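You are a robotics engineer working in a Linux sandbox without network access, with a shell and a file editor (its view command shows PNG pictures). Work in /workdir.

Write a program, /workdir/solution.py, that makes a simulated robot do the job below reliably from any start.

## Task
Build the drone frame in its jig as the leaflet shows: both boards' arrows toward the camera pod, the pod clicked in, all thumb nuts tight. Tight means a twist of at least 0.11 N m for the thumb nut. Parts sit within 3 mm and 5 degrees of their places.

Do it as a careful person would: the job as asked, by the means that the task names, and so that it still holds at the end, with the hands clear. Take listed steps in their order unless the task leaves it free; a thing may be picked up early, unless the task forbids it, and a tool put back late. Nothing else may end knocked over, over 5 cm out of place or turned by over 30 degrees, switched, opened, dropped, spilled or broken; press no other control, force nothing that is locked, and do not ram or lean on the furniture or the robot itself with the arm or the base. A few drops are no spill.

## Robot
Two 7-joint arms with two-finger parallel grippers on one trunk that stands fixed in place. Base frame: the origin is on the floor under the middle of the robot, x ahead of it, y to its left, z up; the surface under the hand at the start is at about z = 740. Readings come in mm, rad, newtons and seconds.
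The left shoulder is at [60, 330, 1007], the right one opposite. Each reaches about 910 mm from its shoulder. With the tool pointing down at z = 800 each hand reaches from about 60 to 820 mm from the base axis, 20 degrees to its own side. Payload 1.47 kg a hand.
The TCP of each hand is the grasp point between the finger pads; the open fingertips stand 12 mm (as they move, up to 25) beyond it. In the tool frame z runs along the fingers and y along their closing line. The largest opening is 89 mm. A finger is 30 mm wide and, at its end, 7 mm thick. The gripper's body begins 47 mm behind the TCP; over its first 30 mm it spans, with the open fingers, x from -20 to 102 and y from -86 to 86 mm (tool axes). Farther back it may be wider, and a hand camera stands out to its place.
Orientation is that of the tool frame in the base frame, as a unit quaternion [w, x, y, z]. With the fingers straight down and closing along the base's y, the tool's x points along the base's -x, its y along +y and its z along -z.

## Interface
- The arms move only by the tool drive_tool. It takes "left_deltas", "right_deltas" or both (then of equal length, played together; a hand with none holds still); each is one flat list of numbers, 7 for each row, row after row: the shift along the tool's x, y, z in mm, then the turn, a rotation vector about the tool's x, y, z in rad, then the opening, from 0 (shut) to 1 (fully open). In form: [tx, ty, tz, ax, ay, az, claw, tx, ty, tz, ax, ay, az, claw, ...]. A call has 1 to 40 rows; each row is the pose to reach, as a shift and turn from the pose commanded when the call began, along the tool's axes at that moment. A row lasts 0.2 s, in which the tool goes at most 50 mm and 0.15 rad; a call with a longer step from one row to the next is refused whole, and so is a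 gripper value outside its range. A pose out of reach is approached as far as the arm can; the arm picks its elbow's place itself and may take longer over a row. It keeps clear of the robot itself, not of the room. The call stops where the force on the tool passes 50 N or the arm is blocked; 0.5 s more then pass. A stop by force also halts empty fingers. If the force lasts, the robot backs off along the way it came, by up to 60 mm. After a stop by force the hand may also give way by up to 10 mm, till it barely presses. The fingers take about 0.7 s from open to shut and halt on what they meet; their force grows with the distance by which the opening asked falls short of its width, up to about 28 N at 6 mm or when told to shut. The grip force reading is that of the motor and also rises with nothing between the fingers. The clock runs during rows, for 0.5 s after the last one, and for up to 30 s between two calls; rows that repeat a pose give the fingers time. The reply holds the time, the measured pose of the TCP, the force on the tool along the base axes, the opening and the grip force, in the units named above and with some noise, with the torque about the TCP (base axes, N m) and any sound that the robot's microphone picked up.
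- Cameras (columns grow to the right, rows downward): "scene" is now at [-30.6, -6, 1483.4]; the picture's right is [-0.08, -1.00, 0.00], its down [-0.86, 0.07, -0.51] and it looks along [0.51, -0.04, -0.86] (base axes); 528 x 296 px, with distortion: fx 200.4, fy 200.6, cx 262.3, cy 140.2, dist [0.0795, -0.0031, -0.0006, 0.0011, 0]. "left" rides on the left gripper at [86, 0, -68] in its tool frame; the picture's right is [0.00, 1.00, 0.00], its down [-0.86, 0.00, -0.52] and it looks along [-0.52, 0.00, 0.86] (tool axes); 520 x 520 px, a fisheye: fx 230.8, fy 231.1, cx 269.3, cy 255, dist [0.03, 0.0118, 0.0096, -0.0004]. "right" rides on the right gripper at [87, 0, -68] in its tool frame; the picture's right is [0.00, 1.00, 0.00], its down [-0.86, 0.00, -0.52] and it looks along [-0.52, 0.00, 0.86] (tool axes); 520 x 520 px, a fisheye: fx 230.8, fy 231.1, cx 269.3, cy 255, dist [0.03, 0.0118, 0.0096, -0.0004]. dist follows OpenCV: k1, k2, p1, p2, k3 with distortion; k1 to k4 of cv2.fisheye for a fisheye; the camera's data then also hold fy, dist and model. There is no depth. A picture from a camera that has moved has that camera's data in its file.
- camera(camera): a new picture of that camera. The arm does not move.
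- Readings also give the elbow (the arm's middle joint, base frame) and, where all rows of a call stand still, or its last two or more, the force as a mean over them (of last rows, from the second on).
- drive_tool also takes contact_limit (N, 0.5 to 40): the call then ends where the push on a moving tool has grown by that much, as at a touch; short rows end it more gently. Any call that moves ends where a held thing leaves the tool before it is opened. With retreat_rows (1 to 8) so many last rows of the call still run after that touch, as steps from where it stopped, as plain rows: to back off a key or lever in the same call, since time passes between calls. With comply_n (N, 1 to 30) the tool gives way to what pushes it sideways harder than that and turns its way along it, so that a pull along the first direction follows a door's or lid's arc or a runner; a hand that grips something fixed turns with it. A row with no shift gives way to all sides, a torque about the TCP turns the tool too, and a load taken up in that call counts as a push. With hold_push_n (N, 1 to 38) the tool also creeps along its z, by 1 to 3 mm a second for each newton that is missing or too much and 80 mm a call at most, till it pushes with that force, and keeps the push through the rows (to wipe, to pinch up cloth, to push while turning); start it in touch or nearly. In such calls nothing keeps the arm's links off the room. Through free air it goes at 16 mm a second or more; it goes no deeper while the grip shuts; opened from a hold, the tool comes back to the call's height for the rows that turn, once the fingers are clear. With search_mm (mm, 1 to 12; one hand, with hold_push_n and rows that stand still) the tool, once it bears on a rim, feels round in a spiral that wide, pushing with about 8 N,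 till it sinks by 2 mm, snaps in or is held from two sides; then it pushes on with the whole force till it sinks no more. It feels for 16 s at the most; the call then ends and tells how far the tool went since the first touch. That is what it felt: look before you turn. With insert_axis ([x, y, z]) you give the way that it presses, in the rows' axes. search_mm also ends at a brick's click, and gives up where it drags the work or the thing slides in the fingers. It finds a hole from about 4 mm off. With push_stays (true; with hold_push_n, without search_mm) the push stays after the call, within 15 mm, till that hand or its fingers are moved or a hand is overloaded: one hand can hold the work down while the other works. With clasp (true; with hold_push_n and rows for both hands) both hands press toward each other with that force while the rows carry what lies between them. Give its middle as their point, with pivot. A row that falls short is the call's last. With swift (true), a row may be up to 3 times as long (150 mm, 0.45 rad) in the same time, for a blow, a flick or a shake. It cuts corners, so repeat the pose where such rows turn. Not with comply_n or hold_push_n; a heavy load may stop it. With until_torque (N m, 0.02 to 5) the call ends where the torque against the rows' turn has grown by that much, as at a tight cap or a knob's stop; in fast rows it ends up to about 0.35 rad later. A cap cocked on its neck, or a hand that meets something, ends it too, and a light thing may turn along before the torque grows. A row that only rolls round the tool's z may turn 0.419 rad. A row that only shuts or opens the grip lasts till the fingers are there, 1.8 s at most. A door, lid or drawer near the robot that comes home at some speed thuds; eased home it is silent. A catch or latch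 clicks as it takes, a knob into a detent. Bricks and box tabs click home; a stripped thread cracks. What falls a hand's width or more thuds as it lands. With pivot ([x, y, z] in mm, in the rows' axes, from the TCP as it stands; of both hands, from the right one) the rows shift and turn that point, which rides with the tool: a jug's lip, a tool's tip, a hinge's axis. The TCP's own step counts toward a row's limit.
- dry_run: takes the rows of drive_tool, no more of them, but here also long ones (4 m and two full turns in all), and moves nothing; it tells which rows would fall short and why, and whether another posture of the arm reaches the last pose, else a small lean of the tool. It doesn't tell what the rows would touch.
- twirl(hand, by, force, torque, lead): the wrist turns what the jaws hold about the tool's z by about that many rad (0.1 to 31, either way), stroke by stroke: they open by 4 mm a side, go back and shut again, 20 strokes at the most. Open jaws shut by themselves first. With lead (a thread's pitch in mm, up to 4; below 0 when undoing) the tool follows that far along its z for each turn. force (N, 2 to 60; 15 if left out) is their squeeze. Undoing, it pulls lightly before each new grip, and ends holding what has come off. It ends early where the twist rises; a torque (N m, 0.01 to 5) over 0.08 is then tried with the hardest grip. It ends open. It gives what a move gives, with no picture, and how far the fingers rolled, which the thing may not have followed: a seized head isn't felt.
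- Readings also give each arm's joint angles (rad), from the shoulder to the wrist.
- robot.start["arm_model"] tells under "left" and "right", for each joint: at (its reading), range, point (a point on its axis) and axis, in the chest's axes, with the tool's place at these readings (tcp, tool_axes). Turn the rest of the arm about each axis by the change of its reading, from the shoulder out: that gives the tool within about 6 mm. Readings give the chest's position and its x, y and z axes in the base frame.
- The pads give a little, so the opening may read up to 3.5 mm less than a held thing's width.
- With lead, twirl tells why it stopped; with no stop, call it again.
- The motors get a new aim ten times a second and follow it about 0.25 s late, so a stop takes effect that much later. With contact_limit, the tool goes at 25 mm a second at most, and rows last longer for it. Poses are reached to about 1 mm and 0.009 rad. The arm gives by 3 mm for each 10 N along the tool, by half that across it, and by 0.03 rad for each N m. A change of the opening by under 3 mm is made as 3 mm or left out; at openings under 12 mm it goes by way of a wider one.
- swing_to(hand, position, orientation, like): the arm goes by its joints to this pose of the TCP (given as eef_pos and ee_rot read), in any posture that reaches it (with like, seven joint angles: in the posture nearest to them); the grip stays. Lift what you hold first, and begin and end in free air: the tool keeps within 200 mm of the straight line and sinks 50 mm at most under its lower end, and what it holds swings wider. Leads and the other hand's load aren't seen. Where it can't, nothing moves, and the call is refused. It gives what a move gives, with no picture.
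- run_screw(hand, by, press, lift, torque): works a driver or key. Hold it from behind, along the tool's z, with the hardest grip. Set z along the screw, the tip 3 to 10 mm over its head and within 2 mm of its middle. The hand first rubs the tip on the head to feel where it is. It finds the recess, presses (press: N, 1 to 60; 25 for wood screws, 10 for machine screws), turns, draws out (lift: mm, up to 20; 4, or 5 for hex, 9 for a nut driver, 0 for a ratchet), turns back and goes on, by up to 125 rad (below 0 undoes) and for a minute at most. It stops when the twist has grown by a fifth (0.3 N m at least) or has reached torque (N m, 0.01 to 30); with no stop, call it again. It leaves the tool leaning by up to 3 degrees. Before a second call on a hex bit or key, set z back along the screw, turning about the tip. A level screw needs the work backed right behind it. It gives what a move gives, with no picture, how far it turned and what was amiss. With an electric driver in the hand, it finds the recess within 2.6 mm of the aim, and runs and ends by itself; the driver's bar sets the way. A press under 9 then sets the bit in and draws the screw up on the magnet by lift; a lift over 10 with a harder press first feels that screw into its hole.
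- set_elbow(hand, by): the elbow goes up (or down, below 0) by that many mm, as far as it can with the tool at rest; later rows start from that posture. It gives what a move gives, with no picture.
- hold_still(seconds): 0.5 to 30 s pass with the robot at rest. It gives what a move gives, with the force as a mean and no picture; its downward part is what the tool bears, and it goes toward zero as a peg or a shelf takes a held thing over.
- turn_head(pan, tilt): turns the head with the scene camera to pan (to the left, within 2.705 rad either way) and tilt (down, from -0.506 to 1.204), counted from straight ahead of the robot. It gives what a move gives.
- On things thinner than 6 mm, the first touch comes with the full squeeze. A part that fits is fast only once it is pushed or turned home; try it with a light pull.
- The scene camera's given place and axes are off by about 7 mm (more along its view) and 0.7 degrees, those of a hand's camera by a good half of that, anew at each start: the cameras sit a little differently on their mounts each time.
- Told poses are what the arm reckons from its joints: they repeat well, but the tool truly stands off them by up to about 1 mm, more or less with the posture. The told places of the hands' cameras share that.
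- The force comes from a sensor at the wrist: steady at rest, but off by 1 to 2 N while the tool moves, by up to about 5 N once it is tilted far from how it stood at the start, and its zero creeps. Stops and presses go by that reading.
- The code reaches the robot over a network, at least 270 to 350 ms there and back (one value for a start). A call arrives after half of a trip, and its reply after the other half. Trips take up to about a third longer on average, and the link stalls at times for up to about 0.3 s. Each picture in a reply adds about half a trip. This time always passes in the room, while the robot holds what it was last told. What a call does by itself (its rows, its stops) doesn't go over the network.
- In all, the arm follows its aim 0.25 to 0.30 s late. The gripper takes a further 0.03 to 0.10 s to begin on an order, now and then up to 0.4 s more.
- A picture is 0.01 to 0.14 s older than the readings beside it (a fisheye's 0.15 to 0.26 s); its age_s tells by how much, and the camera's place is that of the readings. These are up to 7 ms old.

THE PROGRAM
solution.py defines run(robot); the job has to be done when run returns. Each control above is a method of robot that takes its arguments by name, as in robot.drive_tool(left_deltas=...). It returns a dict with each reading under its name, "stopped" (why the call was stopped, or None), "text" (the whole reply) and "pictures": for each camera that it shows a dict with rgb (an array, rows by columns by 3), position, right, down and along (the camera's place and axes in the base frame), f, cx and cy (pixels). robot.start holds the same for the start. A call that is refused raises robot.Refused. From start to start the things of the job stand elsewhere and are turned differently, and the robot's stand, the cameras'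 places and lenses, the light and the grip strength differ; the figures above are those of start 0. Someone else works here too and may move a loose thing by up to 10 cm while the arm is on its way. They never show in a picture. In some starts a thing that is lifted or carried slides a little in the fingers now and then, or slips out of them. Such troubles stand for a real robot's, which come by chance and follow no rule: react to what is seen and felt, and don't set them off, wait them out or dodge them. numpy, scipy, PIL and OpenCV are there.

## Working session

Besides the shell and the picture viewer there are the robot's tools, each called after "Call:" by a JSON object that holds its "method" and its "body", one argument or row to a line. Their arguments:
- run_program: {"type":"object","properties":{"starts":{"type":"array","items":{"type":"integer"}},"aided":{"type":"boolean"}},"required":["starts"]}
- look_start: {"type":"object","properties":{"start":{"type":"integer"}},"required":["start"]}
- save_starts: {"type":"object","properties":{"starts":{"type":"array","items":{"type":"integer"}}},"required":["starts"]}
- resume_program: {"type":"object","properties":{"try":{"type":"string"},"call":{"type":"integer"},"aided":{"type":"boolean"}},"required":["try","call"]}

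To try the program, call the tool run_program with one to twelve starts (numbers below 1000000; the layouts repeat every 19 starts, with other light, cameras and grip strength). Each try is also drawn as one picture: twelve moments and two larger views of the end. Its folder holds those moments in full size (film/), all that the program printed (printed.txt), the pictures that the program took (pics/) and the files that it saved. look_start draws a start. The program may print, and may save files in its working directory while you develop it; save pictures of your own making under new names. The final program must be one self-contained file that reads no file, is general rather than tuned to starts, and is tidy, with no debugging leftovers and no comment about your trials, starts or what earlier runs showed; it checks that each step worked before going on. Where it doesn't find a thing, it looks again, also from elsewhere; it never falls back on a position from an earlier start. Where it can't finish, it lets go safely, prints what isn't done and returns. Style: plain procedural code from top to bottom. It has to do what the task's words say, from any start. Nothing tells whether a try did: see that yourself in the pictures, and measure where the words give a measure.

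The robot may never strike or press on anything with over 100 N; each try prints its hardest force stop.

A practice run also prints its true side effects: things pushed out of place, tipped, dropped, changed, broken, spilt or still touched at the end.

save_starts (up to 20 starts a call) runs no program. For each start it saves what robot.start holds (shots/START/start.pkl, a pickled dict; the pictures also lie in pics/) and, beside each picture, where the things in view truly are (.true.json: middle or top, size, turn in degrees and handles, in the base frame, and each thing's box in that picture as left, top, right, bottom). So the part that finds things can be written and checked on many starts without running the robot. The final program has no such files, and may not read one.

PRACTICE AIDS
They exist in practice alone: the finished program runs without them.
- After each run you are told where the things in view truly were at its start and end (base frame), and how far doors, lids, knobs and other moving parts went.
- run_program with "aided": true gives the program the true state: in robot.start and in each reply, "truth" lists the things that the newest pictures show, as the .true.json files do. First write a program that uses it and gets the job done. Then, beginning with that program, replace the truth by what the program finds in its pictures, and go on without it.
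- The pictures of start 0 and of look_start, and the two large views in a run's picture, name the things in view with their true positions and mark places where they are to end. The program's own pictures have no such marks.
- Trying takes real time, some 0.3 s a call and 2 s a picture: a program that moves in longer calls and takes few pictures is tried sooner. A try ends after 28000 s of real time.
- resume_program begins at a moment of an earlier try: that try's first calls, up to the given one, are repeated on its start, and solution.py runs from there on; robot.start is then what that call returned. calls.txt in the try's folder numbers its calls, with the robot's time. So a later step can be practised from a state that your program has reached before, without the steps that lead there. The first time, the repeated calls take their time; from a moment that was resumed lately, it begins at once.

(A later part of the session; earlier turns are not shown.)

```bash
cd /workdir/dev; cat s4_*.py s5_*.py
```

```text
# ---------------------------------------------------------------- moving

OPEN = 88.7                     # the largest opening
TABLE = 740.0
TRAVEL = TABLE + 125            # the TCP's height on the way: what it holds clears all on the table
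WRIST = 247.0                   # from the TCP back to the wrist
REACH = 709.0                   # from the shoulder to the wrist
UPRIGHT = 445.0                 # how far out the wrist is when the upper arm stands upright
WRIST_STOP = 16 * DEG           # kept free at both ends of the wrist's one turn


class GiveUp(Exception):
    """The job cannot be finished; the text says why."""


def begin(robot):
    STATE.clear()
    STATE.update(robot=robot, reading=robot.start, heard="", mounted=[], loose={kind: [] for kind in KIT}, failed=[], held=None)
    chest, axes = np.array(robot.start["chest position"]), np.array(robot.start["chest axes"])
    for hand in HANDS:
        STATE[hand] = {"aim": tool_pose(hand), "samples": 1, "opening": min(OPEN, width_of(hand)), "mount": MOUNT.copy(),
                       "shoulder": chest + np.array(robot.start["arm_model"][hand]["point"][0]) @ axes, "parked": False}


def call(name, **arguments):
    STATE["reading"] = getattr(STATE["robot"], name)(**arguments)
    STATE["heard"] += str(STATE["reading"].get("heard", ""))
    return STATE["reading"]


def tool_pose(hand):
    w, x, y, z = STATE["reading"][hand + "_ee_rot"]
    pose = frame(STATE["reading"][hand + "_eef_pos"])
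    pose[:3, :3] = Rotation.from_quat([x, y, z, w]).as_matrix()
    return pose


def width_of(hand):
    return STATE["reading"][hand + "_gripper_width"]


def force_on(hand):
    return np.array(STATE["reading"][hand + "_contact_force"], float)


def wrist_of(tool):
    return tool[:3, 3] - WRIST * tool[:3, 2]


def bearing(hand, place):
    way = place - STATE[hand]["shoulder"]
    return np.arctan2(way[1], way[0])


def heading_of(tool):
    return yaw_of(tool @ FLIP)


def turn_of(hand, tool):
    """How far the wrist is wound at this pose, from 0 at one of its stops to a full turn at the other."""
    return SIDE[hand] * (heading_of(tool) - bearing(hand, wrist_of(tool))) % (2 * np.pi)


def turn_now(hand):
    joint = STATE["reading"][hand + "_joint angles"][6] + np.pi
    return joint + wrap(turn_of(hand, STATE[hand]["aim"]) - joint)


def stretch(hand, tool):
    return np.linalg.norm(wrist_of(tool) - STATE[hand]["shoulder"])


def within_reach(hand, tool):
    return 230 < stretch(hand, tool) < REACH and WRIST_STOP < turn_of(hand, tool) < 2 * np.pi - WRIST_STOP


def raised(tool, height=TRAVEL):
    return shifted(tool, (0, 0, max(0.0, height - tool[2, 3])))


def wound(hand, place, turn, pitch=0.0):
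    """The tool pointing down at place, with the wrist wound by turn."""
    return tool_at(place, bearing(hand, np.array(place, float)) + SIDE[hand] * turn, pitch)


def drive(hand, path, opening=None, **options):
    """Plays poses as the rows of one call, with one opening or one for each. True if they ran to the end."""
    arm = STATE[hand]
    openings = np.broadcast_to(arm["opening"] if opening is None else opening, len(path))
    back, arm["opening"] = inverse(arm["aim"]), openings[-1]
    rows = [float(value) for pose, gap in zip(path, openings) for value in (*untwist(back @ pose), min(gap / OPEN, 1))]
    stopped = call("drive_tool", **{hand + "_deltas": rows}, **options)["stopped"]
    now = tool_pose(hand)
    if stopped and "line" in stopped:
        poses = [arm["aim"]] + path
        poses = [pose for start, end in zip(poses, poses[1:]) for pose in line(start, end, 0.25)]
        arm["aim"] = min(poses, key=lambda pose: np.linalg.norm(untwist(inverse(pose) @ now) * [1, 1, 1, 50, 50, 50]))
        arm["samples"] = 1
    elif stopped or "hold_push_n" in options:
        arm.update(aim=now, samples=1)
    else:
        arm["aim"] = path[-1]
    return not stopped


def line(start, end, step):
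    """Poses from start to end, the short way round, at most step mm apart."""
    turn = untwist(inverse(start) @ end)[3:]
    count = int(max(1, np.ceil(np.linalg.norm(end[:3, 3] - start[:3, 3]) / step), np.ceil(np.linalg.norm(turn) / 0.14)))
    path = [start @ twist(np.r_[0, 0, 0, turn * i / count]) for i in range(1, count + 1)]
    for i, pose in enumerate(path):
        pose[:3, 3] = start[:3, 3] + (end[:3, 3] - start[:3, 3]) * (i + 1) / count
    return path


def roll(start, angle, step=0.41, sink=0.0):
    """Poses that roll the tool round its z by angle, sinking along it by so much in all."""
    count = int(np.ceil(abs(angle) / step))
    return [start @ twist(np.array([0, 0, sink, 0, 0, angle]) * i / count) for i in range(1, count + 1)]


def go(hand, target, opening=None, step=45.0, rest=0, **options):
    return drive(hand, line(STATE[hand]["aim"], target, step) + [target] * rest, opening, **options)


def crossing(hand, start, end, turn):
    """Poses from start, where the wrist is wound by turn, to end, without passing the wrist's stops."""
    swing = wrap(bearing(hand, wrist_of(end)) - bearing(hand, wrist_of(start))) + SIDE[hand] * (turn_of(hand, end) - turn)
    count = int(max(1, np.ceil(np.linalg.norm(end[:3, 3] - start[:3, 3]) / 47)))
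    spare = np.sign(swing) * max(0.0, abs(swing) - 0.13 * count)
    before, after = [], []
    if abs(spare) > 0.3 and tilt_of(start) < 0.02 and (start[0, 3] < end[0, 3] or tilt_of(end) >= 0.02):
        before = roll(start, -spare)
        start, swing = before[-1], swing - spare
    elif abs(spare) > 0.3 and tilt_of(end) < 0.02:
        end, swing = end @ twist([0, 0, 0, 0, 0, spare]), swing - spare
        after = roll(end, -spare)
    swing += wrap(heading_of(end) - heading_of(start) - swing)
    leans = [untwist(frame(yaw=-heading_of(pose)) @ pose @ FLIP)[3:] for pose in (start, end)]
    count = int(max(count, np.ceil((abs(swing) + np.linalg.norm(leans[1] - leans[0])) / 0.145)))
    path = [frame(start[:3, 3] + (end[:3, 3] - start[:3, 3]) * part, heading_of(start) + swing * part)
            @ twist(np.r_[0, 0, 0, leans[0] + (leans[1] - leans[0]) * part]) @ FLIP for part in np.arange(1, count + 1) / count]
    return before + path + after


def route(hand, target):
    """Poses that lead to target: straight up to the travelling height, across, and straight down."""
    start = STATE[hand]["aim"]
    if apart(start[:3, 3], target[:3, 3]) < 12 and abs(turn_of(hand, target) - turn_now(hand)) < 0.15:
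        return line(start, target, 30)
    top, over = raised(start), raised(target)
    rise = line(start, top, 30) if top[2, 3] > start[2, 3] + 1 else []
    fall = line(over, target, 30) if over[2, 3] > target[2, 3] + 1 else []
    return rise + crossing(hand, top if rise else start, over if fall else target, turn_now(hand)) + fall


def arrived(hand):
    """Corrects the record of the commanded pose by the reading in free air. True if the two were close."""
    arm = STATE[hand]
    off = untwist(inverse(arm["aim"]) @ tool_pose(hand))
    close = np.linalg.norm(off[:3]) < 2.2 and np.linalg.norm(off[3:]) < 0.02
    arm["samples"] = arm["samples"] + 1 if close else 1
    arm["aim"] = arm["aim"] @ twist(off / arm["samples"])
    return close


def swing(hand, target):
    """Takes the arm by its joints to well above target, with its elbow upright. False if it finds no way."""
    over = raised(target, TRAVEL + 50)
    x, y, z, w = Rotation.from_matrix(over[:3, :3]).as_quat()
    out = apart(wrist_of(over), STATE[hand]["shoulder"]) - UPRIGHT
    like = [-SIDE[hand] * bearing(hand, wrist_of(over)), out / 300, 0, 2.2 - out / 260, 0, 0.95, turn_of(hand, over) - np.pi]
    if STATE[hand]["aim"][2, 3] < TRAVEL + 45:
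        go(hand, raised(STATE[hand]["aim"], TRAVEL + 50), step=30)
    try:
        call("swing_to", hand=hand, position=over[:3, 3].tolist(), orientation=[w, x, y, z], like=[float(v) for v in like])
    except STATE["robot"].Refused:
        note('swing refused', hand, np.array(STATE['reading'][hand + '_joint angles']))  # dev
        return False
    STATE[hand].update(aim=tool_pose(hand), samples=1)
    return True


def straighten(hand, target):
    """Brings an arm whose elbow has drifted aside back upright on its way to target, if need be from a plain posture."""
    if not swing(hand, target):
        shoulder, now = STATE[hand]["shoulder"], STATE[hand]["aim"]
        place = (*shoulder[:2] + polar(UPRIGHT, bearing(hand, now[:3, 3])), TRAVEL + 50)
        drive(hand, route(hand, wound(hand, place, turn_now(hand)))[:40])
        call("set_elbow", hand=hand, by=300)
        swing(hand, tool_pose(hand))


def fly(hand, target, opening=None):
    """Takes the tool to target through free air. True if it got there and no stop came between."""
    STATE[hand]["parked"] = False
    joints = STATE["reading"][hand + "_joint angles"]
    far = apart(STATE[hand]["aim"][:3, 3], target[:3, 3]) > 120
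    drifted = far and not STATE["held"] and (abs(joints[2]) > 0.6 or abs(joints[4]) > 0.45)
    for attempt in range(4):
        if attempt == 2 or (attempt == 0 and drifted):
            straighten(hand, target)
        path = route(hand, target) + [target] * 2
        if not all(drive(hand, path[i:i + 40], opening) for i in range(0, len(path), 40)):
            return False
        if arrived(hand):
            return True
        note('not arrived', hand, pp(target), pp(tool_pose(hand)), np.array(STATE['reading'][hand + '_joint angles']))  # dev
    return False


def park(hand):
    """Takes a hand out of the other one's way."""
    if not STATE[hand]["parked"]:
        place = STATE[hand]["shoulder"] + [330, SIDE[hand] * 170, -40]
        fly(hand, wound(hand, place, np.clip(turn_now(hand), 1.0, 5.2)))
        STATE[hand]["parked"] = True


def use(hand):
    park(HANDS[1 - HANDS.index(hand)])


def look(hand):
    call("hold_still", seconds=0.5)
    picture = STATE["robot"].camera(camera=hand)["pictures"][hand]
    return make_view(picture, hand, tool_pose(hand)[:3, 3], width_of(hand))


# ---------------------------------------------------------------- the jig, and the cameras' mounts

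# Colours as hue from, hue to (degrees), least saturation, least brightness.
COLOURS = {"blue": (200, 232, 0.42, 70), "orange": (18, 35, 0.5, 70), "red": (350, 22, 0.17, 90),
           "purple": (250, 300, 0.27, 50), "yellow": (35, 66, 0.33, 80)}


def coloured(rgb, colour):
    low, high, saturation, brightness = COLOURS[colour]
    hsv = cv2.cvtColor(cv2.GaussianBlur(np.maximum(rgb, 0), (0, 0), 0.8), cv2.COLOR_RGB2HSV)
    return ((hsv[..., 0] - low) % 360 < (high - low) % 360) & (hsv[..., 1] > saturation) & (hsv[..., 2] > brightness)


def blobs(view, colour, z, least, most):
    """Patches of a colour whose area on the level z is between least and most: their pixels and middles."""
    count, labels = cv2.connectedComponents(coloured(view["rgb"], colour).astype(np.uint8))
    found = []
    for number, window in enumerate(ndimage.find_objects(labels), 1):
        pixels = np.argwhere(labels[window] == number)[:, ::-1] + [window[1].start, window[0].start]
        middle, right, below = on_level(view, pixels.mean(0) + [[0, 0], [1, 0], [0, 1]], z)
        area = len(pixels) * np.linalg.norm(np.cross(right - middle, below - middle))
        if least < area < most and len(pixels) > 5 and apart(middle, view["eye"][:3, 3]) < 1.6 * (view["eye"][2, 3] - z):
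            found.append({"pixels": pixels, "middle": middle, "area": area})
    return found


def jig_in(view):
    """The jig's rough pose from its four blue pads and the orange clips for the pod, or None."""
    z = TABLE + 13
    pads = np.array([blob["middle"] for blob in blobs(view, "blue", z, 450, 1700)]).reshape(-1, 3)
    corners = at_height(polar(135.0, DIAGONALS), 0)
    for first in pads:
        for second in pads:
            pose = frame((first + second) / 2, np.arctan2(*(first - second)[1::-1]) - DIAGONALS[0])
            gaps = np.linalg.norm(carry(pose, corners)[:, None] - pads, axis=2).min(1)
            if np.sort(gaps)[2] < 16 and max(gaps[0], gaps[2]) < 16:
                colours, places = top_view(view, pose[:3, 3], 240, 1.0)
                clips = carry(inverse(pose), places[coloured(colours, "orange")])
                votes = [np.sum(np.linalg.norm(clips[:, :2] - polar(80.0, k * np.pi / 2), axis=1) < 40) for k in range(4)]
                if max(votes) > 40:
                    return pose @ frame(yaw=np.argmax(votes) * np.pi / 2)
    return None


def find_jig():
    start = STATE["robot"].start
    for hand in HANDS:
        if hand in start["pictures"]:
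            jig = jig_in(make_view(start["pictures"][hand], hand, start[hand + "_eef_pos"], start[hand + "_gripper_width"]))
            if jig is not None:
                return jig
    for hand, x, y in (("left", 450, 50), ("left", 600, 150), ("right", 450, -150), ("right", 600, -100)):
        use(hand)
        fly(hand, wound(hand, (x, y, TABLE + 270), 0.7), OPEN)
        jig = jig_in(look(hand))
        if jig is not None:
            return jig
    raise GiveUp("the jig was not found")


def nearest_place(hand, place, limit):
    """The place, drawn toward the shoulder as far as needed to lie within limit of it."""
    shoulder, place = STATE[hand]["shoulder"], np.array(place, float)
    place[:2] = shoulder[:2] + (place[:2] - shoulder[:2]) * min(1.0, limit / apart(place, shoulder))
    return place


def calibrate(hand, views):
    """Finds how the camera sits on its mount, and the jig, from views of the jig's pads. True if they agree."""
    jig, values = STATE["jig"], np.zeros(12)

    def remounted(values):
        return [dict(view, eye=view["tool"] @ MOUNT @ twist(values[:6])) for view in views]

    def residuals(values):
        pose = jig @ twist(values[6:])
        return np.concatenate([weighted_misfit(view, found, pose) for view, found in zip(remounted(values), edges)])

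    for reach in (14, 10, 7, 4, 2.5, 1.5):
        edges = [find_edges(view, SHAPES["jig"], jig @ twist(values[6:]), reach) for view in remounted(values)]
        values = robust_solve(residuals, values, [5, 5, 6, 0.008, 0.008, 0.008, 15, 15, 5, 0, 0, 0.1], 0.5 * reach)
    jig = jig @ twist(values[6:])
    share, count = agreement(remounted(values), SHAPES["jig"], jig)
    note('calibrate', hand, values[:3], values[3:6] * 1e3, pp(jig), share, count)  # dev
    if share < 0.7 or count < 80 * len(views):
        return False
    STATE[hand]["mount"], STATE["jig"] = MOUNT @ twist(values[:6]), jig
    for view in views:
        view["eye"] = view["tool"] @ STATE[hand]["mount"]
    return True


def study_jig(hand):
    """Looks at the jig from all round and calibrates the hand's camera on it."""
    stands = [(40, 0, 150), (115, 16, 135), (180, -20, 150), (245, 0, 115), (320, 14, 160)]
    views = []
    for attempt in range(2):
        for turn, pitch, height in stands[::-1] if turn_now(hand) > np.pi else stands:
            place = nearest_place(hand, STATE["jig"][:3, 3] + [-15, SIDE[hand] * 25, height + 25 * attempt], 620)
            if fly(hand, wound(hand, place, turn * DEG, pitch * DEG), OPEN):
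                views.append(look(hand))
        if len(views) > 3 and calibrate(hand, views):
            return views
    raise GiveUp("the %s camera could not be calibrated on the jig" % hand)
```

```bash
cd /workdir/dev; cat s6_*.py s7_*.py
```

```text
# ---------------------------------------------------------------- finding the parts

def spots(views, colour, z, least, most):
    """The places of patches of a colour that lie about the height z, each from all the views that show it."""
    lines = [(number, view["eye"][:3, 3], unit(blob["middle"] - view["eye"][:3, 3]))
             for number, view in enumerate(views) for blob in blobs(view, colour, z, least, most)]
    lines.sort(key=lambda line: line[2][2])

    def meeting(group):
        across = [np.eye(3) - np.outer(way, way) for _, _, way in group]
        normal = sum(across) + np.diag([0, 0, 0.01])
        return np.linalg.solve(normal, sum(a @ line[1] for a, line in zip(across, group)) + [0, 0, 0.01 * z])

    def miss(line, place):
        return np.linalg.norm(np.cross(place - line[1], line[2]))

    places = []
    while lines:
        group, rest = lines[:1], []
        for line in lines[1:]:
            place = meeting(group + [line])
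            fits = abs(place[2] - z) < 22 and all(miss(other, place) < 1.5 + 0.07 * np.sqrt(most) for other in group + [line])
            (group if fits and all(line[0] != other[0] for other in group) else rest).append(line)
        places.append(meeting(group))
        lines = rest
    return places


def matches(view, kind, z, turns):
    """The poses at which a flat part on the level z fits the edges of one view best."""
    scale, eye = 1.5, view["eye"][:3, 3]
    point, _, out, tone = shape_edges(SHAPES[kind], np.array([0, 0, 1000.0]))
    chosen = np.linspace(0, len(point) - 1, 70).astype(int)
    centre = eye + 0.35 * (eye[2] - z) * view["eye"][:3, 2]
    colours, places = top_view(view, (centre[0], centre[1], z + point[:, 2].mean()), 2.2 * (eye[2] - z) + 100, scale)
    seen = cv2.erode(in_sight(view, places).astype(np.float32), np.ones((5, 5)))
    answers = {}
    for name in set(tone):
        down, right = np.gradient(cv2.GaussianBlur(colours @ np.float32(TONES[name][0]), (0, 0), 0.8))
        strength = np.hypot(down, right) + 1e-6
        for k in range(16):
            along = -(right * np.cos(k * np.pi / 8) + down * np.sin(k * np.pi / 8)) / strength
            answer = np.maximum(np.abs(along) if name == "any" else along, 0) ** 6 * strength / (strength + 3) * seen
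            answers[name, k] = np.pad(cv2.GaussianBlur(answer.astype(np.float32), (0, 0), 0.8), 60)
    size, yaws, scores = len(seen), np.arange(0, 2 * np.pi / turns - 0.01, 5 * DEG), []
    for yaw in yaws:
        offsets = np.round(turned(point[chosen, :2], yaw) / scale).astype(int) + 60
        ways = np.round((np.arctan2(out[chosen, 1], out[chosen, 0]) + yaw) * 8 / np.pi).astype(int) % 16
        scores.append(sum(answers[name, k][y:y + size, x:x + size] for name, k, (x, y) in zip(tone[chosen], ways, offsets)))
    best, poses = np.max(scores, 0), []
    for _ in range(3):
        row, column = np.unravel_index(best.argmax(), best.shape)
        poses.append((best[row, column] / 70, frame((*places[row, column, :2], z), yaws[np.argmax([s[row, column] for s in scores])])))
        best[max(0, row - 20):row + 20, max(0, column - 20):column + 20] = 0
    return poses


def best_views(views, place, size, count=4):
    """The views that show the surroundings of a place best."""
    ring = place + at_height(circle(size, count=8), 0)
    costs = [np.linalg.norm(view["eye"][:3, 3] - place) + apart(view["eye"][:3, 3], place) + 500 * np.mean(~in_sight(view, ring))
             for view in views]
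    return [views[i] for i in np.argsort(costs)[:count] if costs[i] < min(min(costs) + 220, 640)]


def arm_guesses(views, motor):
    """For an arm with this motor and each of several tilts: the pose that puts its beam on the darkest stripe."""
    stripes = np.array([[x - 113.43, y, -15] for x in np.arange(-2, 92, 8) for y in (-3, 3, -14, 14)])
    greys = [cv2.GaussianBlur(view["rgb"].mean(2), (0, 0), 1) for view in views]
    guesses = []
    for roll, pitch in ((0, 0), (0, -6), (0, 6), (0, -12), (0, -20), (0, 12), (-22, 0), (22, 0)):
        poses = [frame(motor, yaw) @ twist([0, 0, 0, roll * DEG, pitch * DEG, 0]) for yaw in np.arange(0, 360, 2) * DEG]
        points, scores = np.array([carry(pose, stripes) for pose in poses]), 0
        for view, grey in zip(views, greys):
            values = sample(grey, project(view, points)).reshape(len(poses), -1, 4)
            contrast = np.clip(values[..., 2:].min(2) - values[..., :2].max(2), -10, 40)
            scores = scores + np.sum(contrast * in_sight(view, points).reshape(values.shape).all(2), 1)
        guesses.append(poses[scores.argmax()] @ frame((-113.43, 0, -19)))
    return [guess for guess in guesses if guess[2, 3] > TABLE - 10]


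def middle_of(kind, pose):
    return carry(pose, KIT[kind]["middle"])


def alike(kind, pose):
    """The poses in which a part lies just as it does in this one."""
    return [pose @ frame(yaw=2 * np.pi * k / KIT[kind]["turns"]) for k in range(KIT[kind]["turns"])]


def on_table(place):
    x, y, z = place - STATE["jig"][:3, 3]
    return -228 < x < (250 if abs(y) < 260 else 340) and abs(y) < 640 and -25 < z < 45


def on_frame(kind, place):
    """Whether a part of this kind at place would be a piece of the frame that is being built."""
    x, y, _ = carry(inverse(STATE["jig"]), place)
    if "plate" in kind:
        return np.hypot(x, y) < 60
    return any(apart((x, y), middle_of(kind, seat)) < 15 for other, seat in STATE["mounted"] if other == kind)


def rough_poses(kind, views):
    """For each thing in the views that might be a part of this kind: the poses that are worth a fit."""
    if kind == "motor arm":
        motors = [motor for motor in spots(views, "red", TABLE + 28, 420, 1400) if on_table(motor)]
        return [arm_guesses(best_views(views, motor, 25), motor) for motor in motors if best_views(views, motor, 25)]
    if kind == "camera pod":
        return [[frame(place - [0, 0, 16], yaw) for yaw in np.arange(12) * np.pi / 6]
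                for place in spots(views, "orange", TABLE + 20, 700, 4200)]
    if kind == "spacer":
        return [[frame(place - [0, 0, 14])] for place in spots(views, "purple", TABLE + 16, 60, 520)]
    if kind == "thumb nut":
        return [[frame(place - [0, 0, 6])] for place in spots(views, "yellow", TABLE + 8, 70, 450)]
    found = [match for view in views for match in matches(view, kind, TABLE + 11, 4 if kind == "middle plate" else 1)]
    found = [pose for score, pose in sorted(found, key=lambda match: -match[0]) if score > 0.25 and not on_frame(kind, pose[:3, 3])]
    turns = (0, 1, 2, 3) if "controller" in kind else (0,)
    return [[pose @ frame(yaw=turn * np.pi / 2) for turn in turns] for pose in found[:8]]


def refine(kind, guess, views):
    """The pose near guess that fits the best of the views, and how well it does: from 0 to 1, or -1 out of sight."""
    views = best_views(views, middle_of(kind, guess), KIT[kind]["size"])
    if not views:
        return guess, -1.0
    pose = fit(views, SHAPES[kind], guess, KIT[kind]["doubt"])
    share, count = agreement(views, SHAPES[kind], pose)
    return pose, share * min(1.0, count / (3.0 * KIT[kind]["size"]))


def levelled(kind, pose, views):
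    """The pose fitted anew without those tilts that are too slight to be told from level."""
    axes = frame(middle_of(kind, pose), yaw_of(pose))
    lean = untwist(inverse(axes) @ pose)[3:5]
    tilted = np.abs(lean) > np.array(KIT[kind]["slight"]) * DEG
    guess = axes @ twist(np.r_[0, 0, 0, lean * tilted, 0]) @ frame(np.negative(KIT[kind]["middle"]))
    doubt = KIT[kind]["doubt"] * np.r_[1, 1, 1, tilted, 1]
    return fit(best_views(views, axes[:3, 3], KIT[kind]["size"]) or views, SHAPES[kind], guess, doubt, (2.5, 1.5))


def sightings(kind, views):
    """The poses of the loose parts of a kind that the views show, the surest first."""
    found, parts = [], []
    for guesses in rough_poses(kind, views):
        guesses = [pose for pose in guesses if on_table(middle_of(kind, pose)) and not on_frame(kind, middle_of(kind, pose))]
        if guesses and all(apart(middle_of(kind, guesses[0]), middle_of(kind, pose)) > 6 or share < 0.7 for pose, share in found):
            found.append(max((refine(kind, guess, views) for guess in guesses), key=lambda result: result[1]))
    for pose, share in sorted(found, key=lambda result: -result[1]):
        if share < KIT[kind]["sure"] or any(apart(middle_of(kind, pose), middle_of(kind, other)) < 9 for other in parts):
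            continue
        if kind != "middle plate" or all(refine("top plate", pose @ frame(yaw=a - np.pi / 4), views)[1] < 0.8 for a in DIAGONALS):
            parts.append(levelled(kind, pose, views))
    return parts


def missing(kind):
    """How many parts of a kind are not on the frame yet."""
    return len(KIT[kind]["seats"]) - sum(other == kind for other, _ in STATE["mounted"])


def pixels_apart(view, first, second):
    return np.linalg.norm(project(view, first) - project(view, second), axis=-1).max()


def update(kind, views):
    """Brings the list of the loose parts of a kind up to date with new views; a single one only tells of changes."""
    fresh, confirmed, unseen = sightings(kind, views) if missing(kind) else [], [], []
    for pose in STATE["loose"][kind]:
        middle, single = middle_of(kind, pose), len(views) == 1
        others = [other for other in fresh if apart(middle, middle_of(kind, other)) > 9
                  and not (single and pixels_apart(views[0], middle, middle_of(kind, other)) < 9)]
        now, share = refine(kind, pose, views)
        if single and share > KIT[kind]["sure"] and pixels_apart(views[0], carry(pose, CLOUDS[kind]), carry(now, CLOUDS[kind])) < 5:
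            confirmed.append(pose)
            fresh = others
        elif len(others) == len(fresh) and not 0 <= share < 0.45:
            unseen.append(pose)
    STATE["loose"][kind] = (confirmed + fresh + unseen)[:missing(kind) + (len(KIT[kind]["seats"]) > 1)]


def survey(hand, attempt):
    """Looks over the hand's own side of the table, from other places at each attempt."""
    use(hand)
    turn, views = np.clip(turn_now(hand), 0.6, 2 * np.pi - 0.6), []
    for x, y in ((200, 200), (150, 360), (0, 330), (-110, 250))[::-1 if attempt % 2 else 1] + ((0, 40),) * (attempt > 0):
        place = STATE["jig"][:3, 3] + [x - 35 * attempt, SIDE[hand] * (y + (0, -70, 110)[attempt % 3]), 165]
        if fly(hand, wound(hand, nearest_place(hand, place, 670), turn), OPEN):
            views.append(look(hand))
    for kind in KIT:
        if attempt == 0 or KIT[kind]["tall"] or len(STATE["loose"][kind]) < missing(kind):
            update(kind, views)
    note('survey', hand, {k[:8]: [pp(p) for p in v] for k, v in STATE['loose'].items() if v})  # dev


# ---------------------------------------------------------------- planning a grasp

NEVER = 1000.0                  # the cost of what cannot be done
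RIM = TABLE + 15                # no tray, rack or peg stands higher


def cloud_of(kind):
    """Points over a part's surface, in its own frame."""
    points = [line["point"][::3] for line in SHAPES[kind]["rims"]]
    for corners, _ in SHAPES[kind]["solids"]:
        points += [corners[::2]] if len(corners) > 40 else [corners, (corners[:, None] + corners[::5]).reshape(-1, 3) / 2]
    return np.vstack(points + [[[113.43, 0, 38]]] * (kind == "motor arm"))


CLOUDS = {kind: cloud_of(kind) for kind in KIT}
BOLTS = np.array([(*polar(radius, a), z) for a in DIAGONALS for radius, top in ((OUTER, 51), (INNER, 31)) for z in range(top, 0, -10)])


def loose_points(but):
    """Points on all the loose parts but the one at the pose given."""
    return np.vstack([np.zeros((1, 3))] + [carry(pose, CLOUDS[kind]) for kind in KIT for pose in STATE["loose"][kind] if pose is not but])


def obstacles(but=None):
    built = np.vstack([BOLTS] + [carry(seat, CLOUDS[kind]) for kind, seat in STATE["mounted"]])
    return np.vstack([loose_points(but), carry(STATE["frame"], built)])


def pose_cost(hand, tool, widths, points):
    """What speaks against a pose of the tool with its jaws round a part: reach, the wrist's stops, things in the way."""
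    if not within_reach(hand, raised(tool)):
        return NEVER
    boxes = np.vstack([gripper_boxes(widths[1]), gripper_boxes(widths[0])[[1, 4]], [((46, -30, -200), (106, 30, -52))]])
    near = carry(inverse(tool), points[np.abs(points - tool[:3, 3]).max(1) < 125])[:, None]
    beyond = np.maximum(boxes[:, 0] - near, near - boxes[:, 1]) + 2
    gap = np.linalg.norm(np.maximum(0, beyond), axis=2).min(initial=99.0) - 2
    body = np.array([(-20, 86, -47), (46, 86, -47), (106, 25, -55), (16, widths[1] / 2 + 42, -15)])
    body = carry(tool, np.vstack([body, body * [1, -1, 1]])) - STATE["jig"][:3, 3]
    leaflet = np.max((body[:, 0] - 230 - 0.45 * body[:, 2]) * (np.abs(body[:, 1]) < 270))
    crossing_over = max(0.0, -SIDE[hand] * tool[1, 3] - 70) / 40
    return (NEVER * (gap < -1.9) + 10 * max(0.0, -gap) + 0.6 * max(0.0, 6 - gap) + 0.5 * max(0.0, leaflet) + (tilt_of(tool) / 0.3) ** 2
            + max(0.0, stretch(hand, tool) - 680) / 20 + 4 * max(0.0, abs(turn_of(hand, tool) - np.pi) - 2.7) + crossing_over ** 2)


def lowest_tip(tool, width):
    return carry(tool, [(x, y, tip_depth(width)) for x in (-15, 15) for y in (-width / 2 - 7, width / 2 + 7)])[:, 2].min()


def floor_under(part, place):
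    """The height of the table, a tray or the jig's plate under a part at place, whichever it may lie on."""
    jig = STATE["jig"]
    if np.abs(carry(inverse(jig), place)[:2]).max() < 120:
        return jig[2, 3] - 2.5
    underside = carry(part, carry(inverse(part), place) * [1, 1, 0])[2]
    return jig[2, 3] - (12.5 if underside < jig[2, 3] - 9.5 else 7.0)


def grasp_pose(part, grip):
    """The tool's pose for a grip, raised as far as the fingertips need to clear the floor, or the rims if they can."""
    tips, width = grip["tips"], grip["widths"][0]
    tool = part @ tool_at((grip["x"], 0, tips[0] + 10 * abs(grip["lean"])), grip["yaw"], grip["lean"]) @ frame((0, 0, -tip_depth(width)))
    floor = RIM if tips[1] > 16 else floor_under(part, carry(tool, (0, 0, 24)))
    return shifted(tool, (0, 0, max(0.0, floor + 0.7 - lowest_tip(tool, width))))


def tip_height(tool, part, grip):
    """How far above a part's underside the fingertips end where they hold it."""
    reach = 13 if grip["tips"][1] < 4 else 0
    return carry(inverse(part) @ tool, [(x, 0, tip_depth(grip["widths"][0])) for x in (-reach, reach)])[:, 2].min()


def clutter_map(view, kind, part):
    """How sharply the picture changes at each pixel, without the part's own edges."""
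    slopes = np.gradient(cv2.GaussianBlur(view["rgb"], (0, 0), 1.0), axis=(0, 1))
    clutter = np.clip(1.5 * (np.hypot(*slopes).max(2) - 3.5), 0, 6).astype(np.float32)
    for pixel in project(view, carry(part, shape_edges(SHAPES[kind], carry(inverse(part), view["eye"][:3, 3]))[0])):
        cv2.circle(clutter, tuple(np.round(pixel).astype(int).tolist()), 4, 0, -1)
    return clutter


def clutter_cost(tool, widths, maps):
    """How many edges, of rims and the like, the pictures show where the fingertips come down and shut."""
    if not maps or lowest_tip(tool, widths[0]) > RIM:
        return 0.0
    inner = 0.75 if widths[0] < 16 else widths[0] / 2 + 1
    xs, ys = np.meshgrid(np.arange(-15, 16, 2.0), np.arange(inner, widths[1] / 2 + 10, 1.5))
    points = carry(tool, np.stack([np.r_[xs, xs], np.r_[ys, -ys], np.full_like(np.r_[xs, xs], tip_depth(widths[0]))], -1))
    points[..., 2] = RIM - 3
    return np.mean([sample(clutter, project(view, points), cv2.INTER_LINEAR).sum() for view, clutter in maps]) / 65


def grasps(kind, part, points, views=()):
    """All ways to take a loose part that lies among these points, the cheapest first."""
    maps, found = [(view, clutter_map(view, kind, part)) for view in views], []
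    for hand in HANDS:
        for grip in GRIPS[kind]:
            ways = []
            for pose in alike(kind, part):
                tool = grasp_pose(pose, grip)
                cost = grip["cost"] + pose_cost(hand, tool, grip["widths"], points) + 0.7 * STATE[hand]["parked"]
                if cost < NEVER:
                    cost += clutter_cost(tool, grip["widths"], maps) + 0.1 * abs(turn_of(hand, tool) - turn_now(hand))
                    cost += 3 * max(0.0, tip_height(tool, pose, grip) - grip["tips"][1] + 1) + (tool[2, 1] / 0.08) ** 2
                    cost += sum(np.interp(apart(tool[:3, 3], other[:3, 3]), (5, 8, 50, 60), (5, 2.5, 2.5, 0))
                                for other in STATE["failed"] if abs(tool[:3, 1] @ other[:3, 1]) > 0.9)
                    ways.append({"kind": kind, "hand": hand, "grip": grip, "part": pose, "tool": tool, "cost": cost,
                                 "held": inverse(tool) @ pose})
            found += sorted(ways, key=lambda way: way["cost"])[:1]
    return sorted(found, key=lambda way: way["cost"])


def release_pose(plan, target):
    """The tool's pose with the held part at target, or as much above it as the fingertips need."""
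    tool = target @ inverse(plan["held"])
    floor = target[2, 3] if plan["seat"] is None else STATE["frame"][2, 3] + KIT[plan["kind"]]["floor"]
    return shifted(tool, (0, 0, max(0.0, floor + 0.7 - lowest_tip(tool, plan["grip"]["widths"][0]))))


def cheapest(ways, target, seat, points):
    """The plan made of the way to take a part that brings it to target most easily, or None."""
    best = None
    for way in ways:
        if (best is None or way["cost"] < best["cost"]) and (seat is None or way["grip"]["firm"]):
            for pose in alike(way["kind"], target):
                plan = dict(way, seat=seat, target=inverse(STATE["frame"]) @ pose)
                plan["cost"] += pose_cost(way["hand"], release_pose(plan, pose), way["grip"]["widths"], points)
                if plan["cost"] < (best["cost"] if best else NEVER):
                    best = plan
    return best


def blocked(kind, target, part):
    """Whether another loose part lies where this one would come down."""
    points = loose_points(part)
    points = points[np.abs(points - middle_of(kind, target)).max(1) < 100]
    return bool(len(points)) and np.linalg.norm(carry(target, CLOUDS[kind])[:, None, :2] - points[:, :2], axis=2).min() < 5


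def resting_places(kind, part):
    """Free poses that both hands reach, to put a part down at: on the jig's plate or on the table before it."""
    small = KIT[kind]["size"] < 30
    places = [(-86, 0, -2.5)] * small + [(-172, 0, -12.5), (-172, 45, -12.5), (-172, -45, -12.5)] + [(86, 0, -2.5)] * small
    yaws = (0,) if KIT[kind]["turns"] > 1 else (0, 45, 90, 135, 180, 225, 270, 315) if small else (75, 90, 105, 255, 270, 285)
    poses = [frame(STATE["jig"][:3, 3] + place, yaw * DEG) @ frame(np.multiply(KIT[kind]["middle"], (-1, -1, 0)))
             for place in places for yaw in yaws]
    return [pose for pose in poses if not blocked(kind, pose, part)][:len(yaws) + 1]


def plan_for(kind, part, seat, views=()):
    """How to bring a loose part to a seat: at once, or by way of a resting place if that is much easier. Or None."""
    points, target = obstacles(part), STATE["frame"] @ seat
    ways = grasps(kind, part, points, views)
    if not ways or blocked(kind, target, part):
        return None
    best = cheapest(ways, target, seat, points)
    for place in resting_places(kind, part):
        if best is None or best["cost"] > ways[0]["cost"] + 8:
            first, second = cheapest(ways, place, None, points), cheapest(grasps(kind, place, points), target, seat, points)
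            if first and second and (best is None or first["cost"] + second["cost"] + 8 < best["cost"]):
                best = dict(first, cost=first["cost"] + second["cost"] + 8)
    return best


def next_task(kind):
    """The plan, loose part and free seat to do next: the hardest seat, with the part that suits it best. Or None."""
    tasks = []
    for seat in KIT[kind]["seats"]:
        if not any(seat is taken for _, taken in STATE["mounted"]):
            options = [(plan_for(kind, part, seat), part, seat) for part in STATE["loose"][kind]]
            tasks += sorted([task for task in options if task[0]], key=lambda task: task[0]["cost"])[:1]
    return max(tasks, key=lambda task: task[0]["cost"], default=None)
```

```bash
cd /workdir/dev; cat s8_*.py
```

```text
# ---------------------------------------------------------------- taking a part and putting it on

HOVER = 36.0                    # how far over a grasp the hand looks at the part once more


def viewpoint(hand, tool, attempt):
    """A pose at the travelling height that shows what lies under the tool's pose, another for each attempt."""
    shifts = [(-60, 0, 0), (-30, 50, 0), (-30, -50, 0), (0, 45, 0), (0, -45, 0), (50, 0, 0), (0, 0, 0)]
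    poses = [raised(tool @ frame(shift)) for shift in shifts[attempt % 3:] + shifts]
    return next((pose for pose in poses if within_reach(hand, pose)), raised(tool))


def rise(hand, opening=None):
    """Lifts the hand to the travelling height, slowly at first. True if nothing stopped it."""
    start = STATE[hand]["aim"]
    clear = shifted(start, (0, 0, 16))
    return drive(hand, line(start, clear, 8) + line(clear, raised(clear), 25), opening)


def touch_down(hand, goal, force, step=5.0):
    """Lowers the hand to goal or onto what is in the way. Returns how far short it ends."""
    go(hand, goal, step=step, rest=1, contact_limit=force)
    return tool_pose(hand)[2, 3] - goal[2, 3]


def holds(plan):
    return abs(width_of(plan["hand"]) - plan["grip"]["widths"][0]) < 3.0


def forget(kind, part):
    STATE["loose"][kind] = [pose for pose in STATE["loose"][kind] if pose is not part]


def approach(plan, part, seat, attempt):
    """Looks at a part from above. Returns a new plan by what is there now, with the view and the part, or None."""
    kind = plan["kind"]
    for _ in range(2):
        hand, middle = plan["hand"], middle_of(kind, part)
        use(hand)
        fly(hand, viewpoint(hand, plan["tool"], attempt), OPEN)
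        view = look(hand)
        for other in KIT:
            if other == kind or KIT[other]["tall"]:
                update(other, [view])
        near = [pose for pose in STATE["loose"][kind] if apart(middle_of(kind, pose), middle) < 15]
        if not any(pose is part for pose in near): note('changed', kind, pp(part), '->', [pp(p) for p in near or STATE["loose"][kind]])  # dev
        if not near:
            return None
        part = min(near, key=lambda pose: apart(middle_of(kind, pose), middle))
        plan = plan_for(kind, part, seat, [view])
        if plan is None or plan["hand"] == hand:
            break
    return plan and dict(plan, view=view, loose=part)


def take(plan):
    """Grasps the part as planned and lifts it. True if the hand holds it."""
    kind, hand, grip, part = plan["kind"], plan["hand"], plan["grip"], plan["loose"]
    width, opening, _ = grip["widths"]
    use(hand)
    note('take', kind, hand, pp(plan['part']), 'x', grip['x'], 'yaw', round(grip['yaw'] / DEG), 'lean', round(grip['lean'] / DEG), 'cost', plan['cost'], 'rest' * (plan['seat'] is None))  # dev
    if not fly(hand, shifted(plan["tool"], (0, 0, HOVER)), opening):
        STATE["failed"].append(plan["tool"])
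        note('  no hover')  # dev
        return False
    views = [plan["view"], look(hand)]
    pose = levelled(kind, refine(kind, plan["part"], views)[0], views)
    share, count = agreement(views[1:], SHAPES[kind], pose)
    note('  seen', pp(pose), share, count, agreement(views[:1], SHAPES[kind], pose)[0])  # dev
    keep(what='seen', kind=kind, pose=pose, plan={k: v for k, v in plan.items() if k != 'view'})  # dev
    if share < KIT[kind]["sure"] - 0.1 or apart(middle_of(kind, pose), middle_of(kind, part)) > 10:
        return False
    tool = grasp_pose(pose, grip)
    go(hand, shifted(tool, (0, 0, HOVER - 6)), step=10)
    feel = 2.5 * (tip_height(tool, pose, grip) > grip["tips"][0] + 0.2 and grip["tips"][1] < 4)
    growth = max(0.0, tip_depth(width) - tip_depth(opening))
    touch_down(hand, shifted(tool, (0, 0, -feel - growth * (feel > 0))), 5)
    if feel or STATE["reading"]["stopped"] or force_on(hand)[2] > 2.5:
        tool = shifted(tool, (0, 0, tool_pose(hand)[2, 3] - tool[2, 3] + growth + 0.2))
        note('  touched, tips', tip_height(tool, pose, grip), force_on(hand), 'feel', feel)  # dev
        if tip_height(tool, pose, grip) > grip["tips"][1] + feel / 2:
            STATE["failed"].append(tool)
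            return False
        go(hand, tool)
    go(hand, tool, width - 8 if width > 22 else 0.0)
    note('  shut', width_of(hand), force_on(hand), 'tips', tip_height(tool_pose(hand), pose, grip))  # dev
    if not holds(plan) or width_of(hand) > width + 1.2 + 0.3 * len(STATE["failed"]):
        STATE["failed"].append(tool)
        go(hand, tool, opening)
        return False
    centred = tool @ frame((inverse(tool) @ tool_pose(hand))[:3, 3] * [1, 0, 1])
    plan["held"] = plan["taken"] = inverse(centred) @ pose
    forget(kind, part)
    STATE.update(held=plan, failed=[])
    return rise(hand, 0.0) and holds(plan)


def find_held(plan, view):
    """Finds how the part lies in the fingers, where it may have slid or swung. True if the picture shows it."""
    kind, tips = plan["kind"], view["tool"] @ frame((0, 0, 20))
    spread = np.array([0.7, 0.4, 2.5, 0.04 if kind == "motor arm" else 0.005, 0.015, 0.01 * (KIT[kind]["turns"] < 24)])

    def tried(x, z, swing, doubt, reaches):
        guess = tips @ twist([x, 0, z, 0, swing * DEG, 0]) @ inverse(tips) @ view["tool"] @ plan["taken"]
        pose = fit([view], SHAPES[kind], guess, doubt, reaches, tips)
        share, count = agreement([view], SHAPES[kind], pose)
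        moved = np.abs(untwist(inverse(tips) @ pose @ inverse(plan["taken"]) @ frame((0, 0, 20))))
        return pose, share * min(1.0, count / 20) - moved @ [0.008, 0, 0.003, 0, 0.12, 0]

    pose, share = tried(0, 0, 0, spread, (4, 2.5, 1.5))
    if share < 0.72:
        slips = [tried(x, z, swing, spread * [5, 1, 1.5, 1, 6, 1], (6, 4, 2.5, 1.5))
                 for x in (0, -7, 7) for z in (0, 5, 10) for swing in (0, -6, 6, -13, 13, -22, 22, -33, 33)]
        slips = [slip for slip in slips if pixels_apart(view, carry(pose, CLOUDS[kind]), carry(slip[0], CLOUDS[kind])) > 3]
        pose, share = max([(pose, share + 0.08)] + slips, key=lambda result: result[1])
    note('  in hand', untwist(inverse(tips) @ pose @ inverse(plan['taken']) @ frame((0, 0, 20))) * [1, 1, 1, 57.3, 57.3, 57.3], share, 'g', STATE['reading'][plan['hand'] + '_grip_force'])  # dev
    if share > 0.5:
        plan["held"] = inverse(view["tool"]) @ pose
    return share > 0.5


def find_frame(views):
    """Finds the frame, which has some play in the jig, by its bottom plate and bolts or else by its top plate."""
    plate, seat, reaches = "bottom plate", frame(), (3, 2, 1.5)
    if not missing("top plate"):
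        plate, seat, reaches = "top plate", KIT["top plate"]["seats"][0], (6, 4, 2.5, 1.5)
    parts, plan = [(kind, STATE["frame"] @ pose) for kind, pose in STATE["mounted"] if kind != plate], STATE["held"]
    views = [covered(view, parts + ([(plan["kind"], view["tool"] @ plan["held"])] if plan else [])) for view in views]
    STATE["frame"] = fit(views, SHAPES[plate], STATE["frame"] @ seat, (1.2, 1.2, 0, 0, 0, 0.012), reaches) @ inverse(seat)
    STATE["finder"] = views[0]["hand"]
    note('  frame', untwist(inverse(STATE['jig']) @ STATE['frame'])[[0, 1, 5]] * [1, 1, 57.3], agreement(views, SHAPES[plate], STATE['frame'] @ seat))  # dev


def goal_of(plan):
    return release_pose(plan, STATE["frame"] @ plan["target"])


def above_entry(plan):
    """The tool's pose with the held part just clear of what it is to be lowered onto."""
    gap = 14.0 if plan["seat"] is None else KIT[plan["kind"]]["entry"] - plan["seat"][2, 3]
    return shifted(STATE["frame"] @ plan["target"] @ inverse(plan["held"]), (0, 0, gap + 6))


def feasible(plan):
    return pose_cost(plan["hand"], goal_of(plan), plan["grip"]["widths"], obstacles()) < 40


def redirect(plan, seat):
    """Plans anew for the part as it lies in the fingers: to the seat if one is given and it can be done, else to rest."""
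    points, kind = obstacles(), plan["kind"]
    best = None if seat is None else cheapest([dict(plan, cost=0.0)], STATE["frame"] @ seat, seat, points)
    for held in (plan["held"], plan["taken"]):
        if best is None or best["cost"] > 40:
            rests = [cheapest([dict(plan, cost=0.0, held=held)], place, None, points) for place in resting_places(kind, None)]
            best = min(filter(None, rests), key=lambda rest: rest["cost"], default=None)
    plan.update(best or dict(seat=None, held=plan["taken"], target=inverse(STATE["frame"]) @ plan["part"]))
    note('  redirected', 'rest' * (plan['seat'] is None), pp(goal_of(plan)))  # dev


def press_down(hand, force, rows=4, **options):
    drive(hand, [STATE[hand]["aim"]] * rows, hold_push_n=force, insert_axis=(-STATE[hand]["aim"][2, :3]).tolist(), **options)


def line_up(plan):
    """Carries the held part to just above its target, checking how it lies in the fingers. True if it is there."""
    hand = plan["hand"]
    for over in (raised(goal_of(plan)), None, None):
        if not fly(hand, above_entry(plan) if over is None else over) or not holds(plan):
            return False
        view = look(hand)
        seen = holds(plan) and find_held(plan, view)
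        if over is not None:
            find_frame([view])
        if plan["seat"] is None:
            return holds(plan) and (feasible(plan) or not seen) and fly(hand, above_entry(plan))
        if not seen or not feasible(plan):
            return False
        if np.linalg.norm(untwist(inverse(STATE[hand]["aim"]) @ above_entry(plan)) * [1, 1, 1, 50, 50, 50]) < 3:
            break
    keep(what='put', plan={k: v for k, v in plan.items() if k != 'view'}, frame=STATE['frame'], jig=STATE['jig'])  # dev
    return go(hand, above_entry(plan), step=3)


def click_in(plan):
    """Pushes the pod into its clips. True once it has clicked."""
    hand, goal, STATE["heard"] = plan["hand"], goal_of(plan), ""
    if touch_down(hand, shifted(goal, (0, 0, -3)), 12, 3) > 5.5 and "snap" not in STATE["heard"]:
        press_down(hand, 12, search_mm=3)
        note('  pod search', tool_pose(hand)[:3, 3] - goal[:3, 3], force_on(hand), STATE['heard'], STATE['reading']['stopped'])  # dev
    for force in (18, 26, 34):
        if "snap" not in STATE["heard"]:
            press_down(hand, force, 10)
        note('  pod', force, tool_pose(hand)[:3, 3] - goal[:3, 3], force_on(hand), STATE['heard'])  # dev
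    return "snap" in STATE["heard"]


def lower(plan):
    """Lowers the held part onto its target, feeling for the holes if it lands on the bolts' tips. True if it is down."""
    kind, hand, goal = plan["kind"], plan["hand"], goal_of(plan)
    if plan["seat"] is None:
        touch_down(hand, goal, 6, 4)
        return holds(plan)
    if kind == "camera pod":
        return click_in(plan)
    allowed = min(14.0, (above_entry(plan)[2, 3] - 8.5 - goal[2, 3]) / 2)
    short = touch_down(hand, goal, 10, 4)
    note('  down', tool_pose(hand)[:3, 3] - goal[:3, 3], force_on(hand), 'T' * bool(STATE['reading']['stopped']))  # dev
    if short > allowed and holds(plan):
        press_down(hand, 8, search_mm=3)
        short = tool_pose(hand)[2, 3] - goal[2, 3]
        note('  search', tool_pose(hand)[:3, 3] - goal[:3, 3], force_on(hand), STATE['reading']['stopped'])  # dev
    return holds(plan) and short < allowed


def deliver(plan):
    """Puts the held part on its seat, or else down at rest, and lets it go. False if it is lost on the way."""
    hand = plan["hand"]
    for attempt in range(5):
        if line_up(plan) and lower(plan):
            go(hand, STATE[hand]["aim"], plan["grip"]["widths"][2])
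            STATE["held"] = None
            rise(hand)
            return True
        if not holds(plan) or not rise(hand) and not holds(plan):
            return False
        redirect(plan, plan["seat"] if attempt < 2 else None)
    raise GiveUp("the %s could not be put down" % plan["kind"])


def press_home(plan):
    """Presses a board that hangs on its bolts down with the shut fingertips."""
    hand, seat = plan["hand"], STATE["frame"] @ plan["target"]
    tool = tool_at(seat[:3, 3] + [0, 0, 6 + tip_depth(0)], heading_of(goal_of(plan)))
    if fly(hand, raised(tool), 0.0) and fly(hand, shifted(tool, (0, 0, 30))):
        touch_down(hand, tool, 8, 4)
    rise(hand)


def seated(plan):
    """Checks that the part that was let go lies on its seat, with more looks if the first leaves a doubt."""
    kind, hand, views = plan["kind"], plan["hand"], []
    for attempt in range(3):
        if attempt:
            fly(hand, viewpoint(hand, goal_of(plan), attempt), OPEN)
        views.append(look(hand))
        find_frame(views[-1:])
        target = STATE["frame"] @ plan["target"]
        fits = [fit(views, SHAPES[kind], shifted(target, (0, 0, z)), (0.7, 0.7, 3, 0.01, 0.01, 0.04 * (KIT[kind]["turns"] < 24)))
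                for z in (0, 6, 12)]
        shares = [agreement(views, SHAPES[kind], pose)[0] - 0.01 * abs(pose[2, 3] - target[2, 3]) for pose in fits]
        height = fits[np.argmax(shares)][2, 3] - target[2, 3]
        note('  seated', untwist(inverse(target) @ fits[np.argmax(shares)]) * [1, 1, 1, 57.3, 57.3, 57.3], max(shares))  # dev
        if max(shares) > 0.45 and height < 3.5:
            return True
        if attempt == 1 and "controller" in kind and max(shares) > 0.45:
            press_home(plan)
            views = []
    return max(shares) > 0.25


def mount_one(kind, attempt):
    """One try to bring one part of a kind onto the frame, or at least to a place from where that can be done."""
    task = next_task(kind)
    if task is None:
        for hand in HANDS:
            survey(hand, 1 + attempt)
        return
    hand = task[0]["hand"]
    if hand != STATE["finder"] and task[0]["seat"] is not None:
        use(hand)
        fly(hand, raised(goal_of(task[0])), OPEN)
        find_frame([look(hand)])
    plan = approach(*task, attempt)
    if plan is None:
        return
    hand, taken = plan["hand"], take(plan)
    delivered = taken and deliver(plan)
    if delivered and plan["seat"] is None:
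        STATE["loose"][kind].append(STATE["frame"] @ plan["target"])
        return
    if delivered:
        STATE["mounted"].append((kind, plan["seat"]))
        if seated(plan):
            return
        STATE["mounted"].pop()
    note('  UNSEATED' if delivered else '  LOST' if STATE['held'] else '  NOT TAKEN', pp(tool_pose(hand)), STATE['reading']['stopped'])  # dev
    lost, STATE["held"] = delivered or STATE["held"], None
    rise(hand)
    if lost:
        fly(hand, viewpoint(hand, STATE[hand]["aim"], 0), OPEN)
        update(kind, [look(hand)])
```

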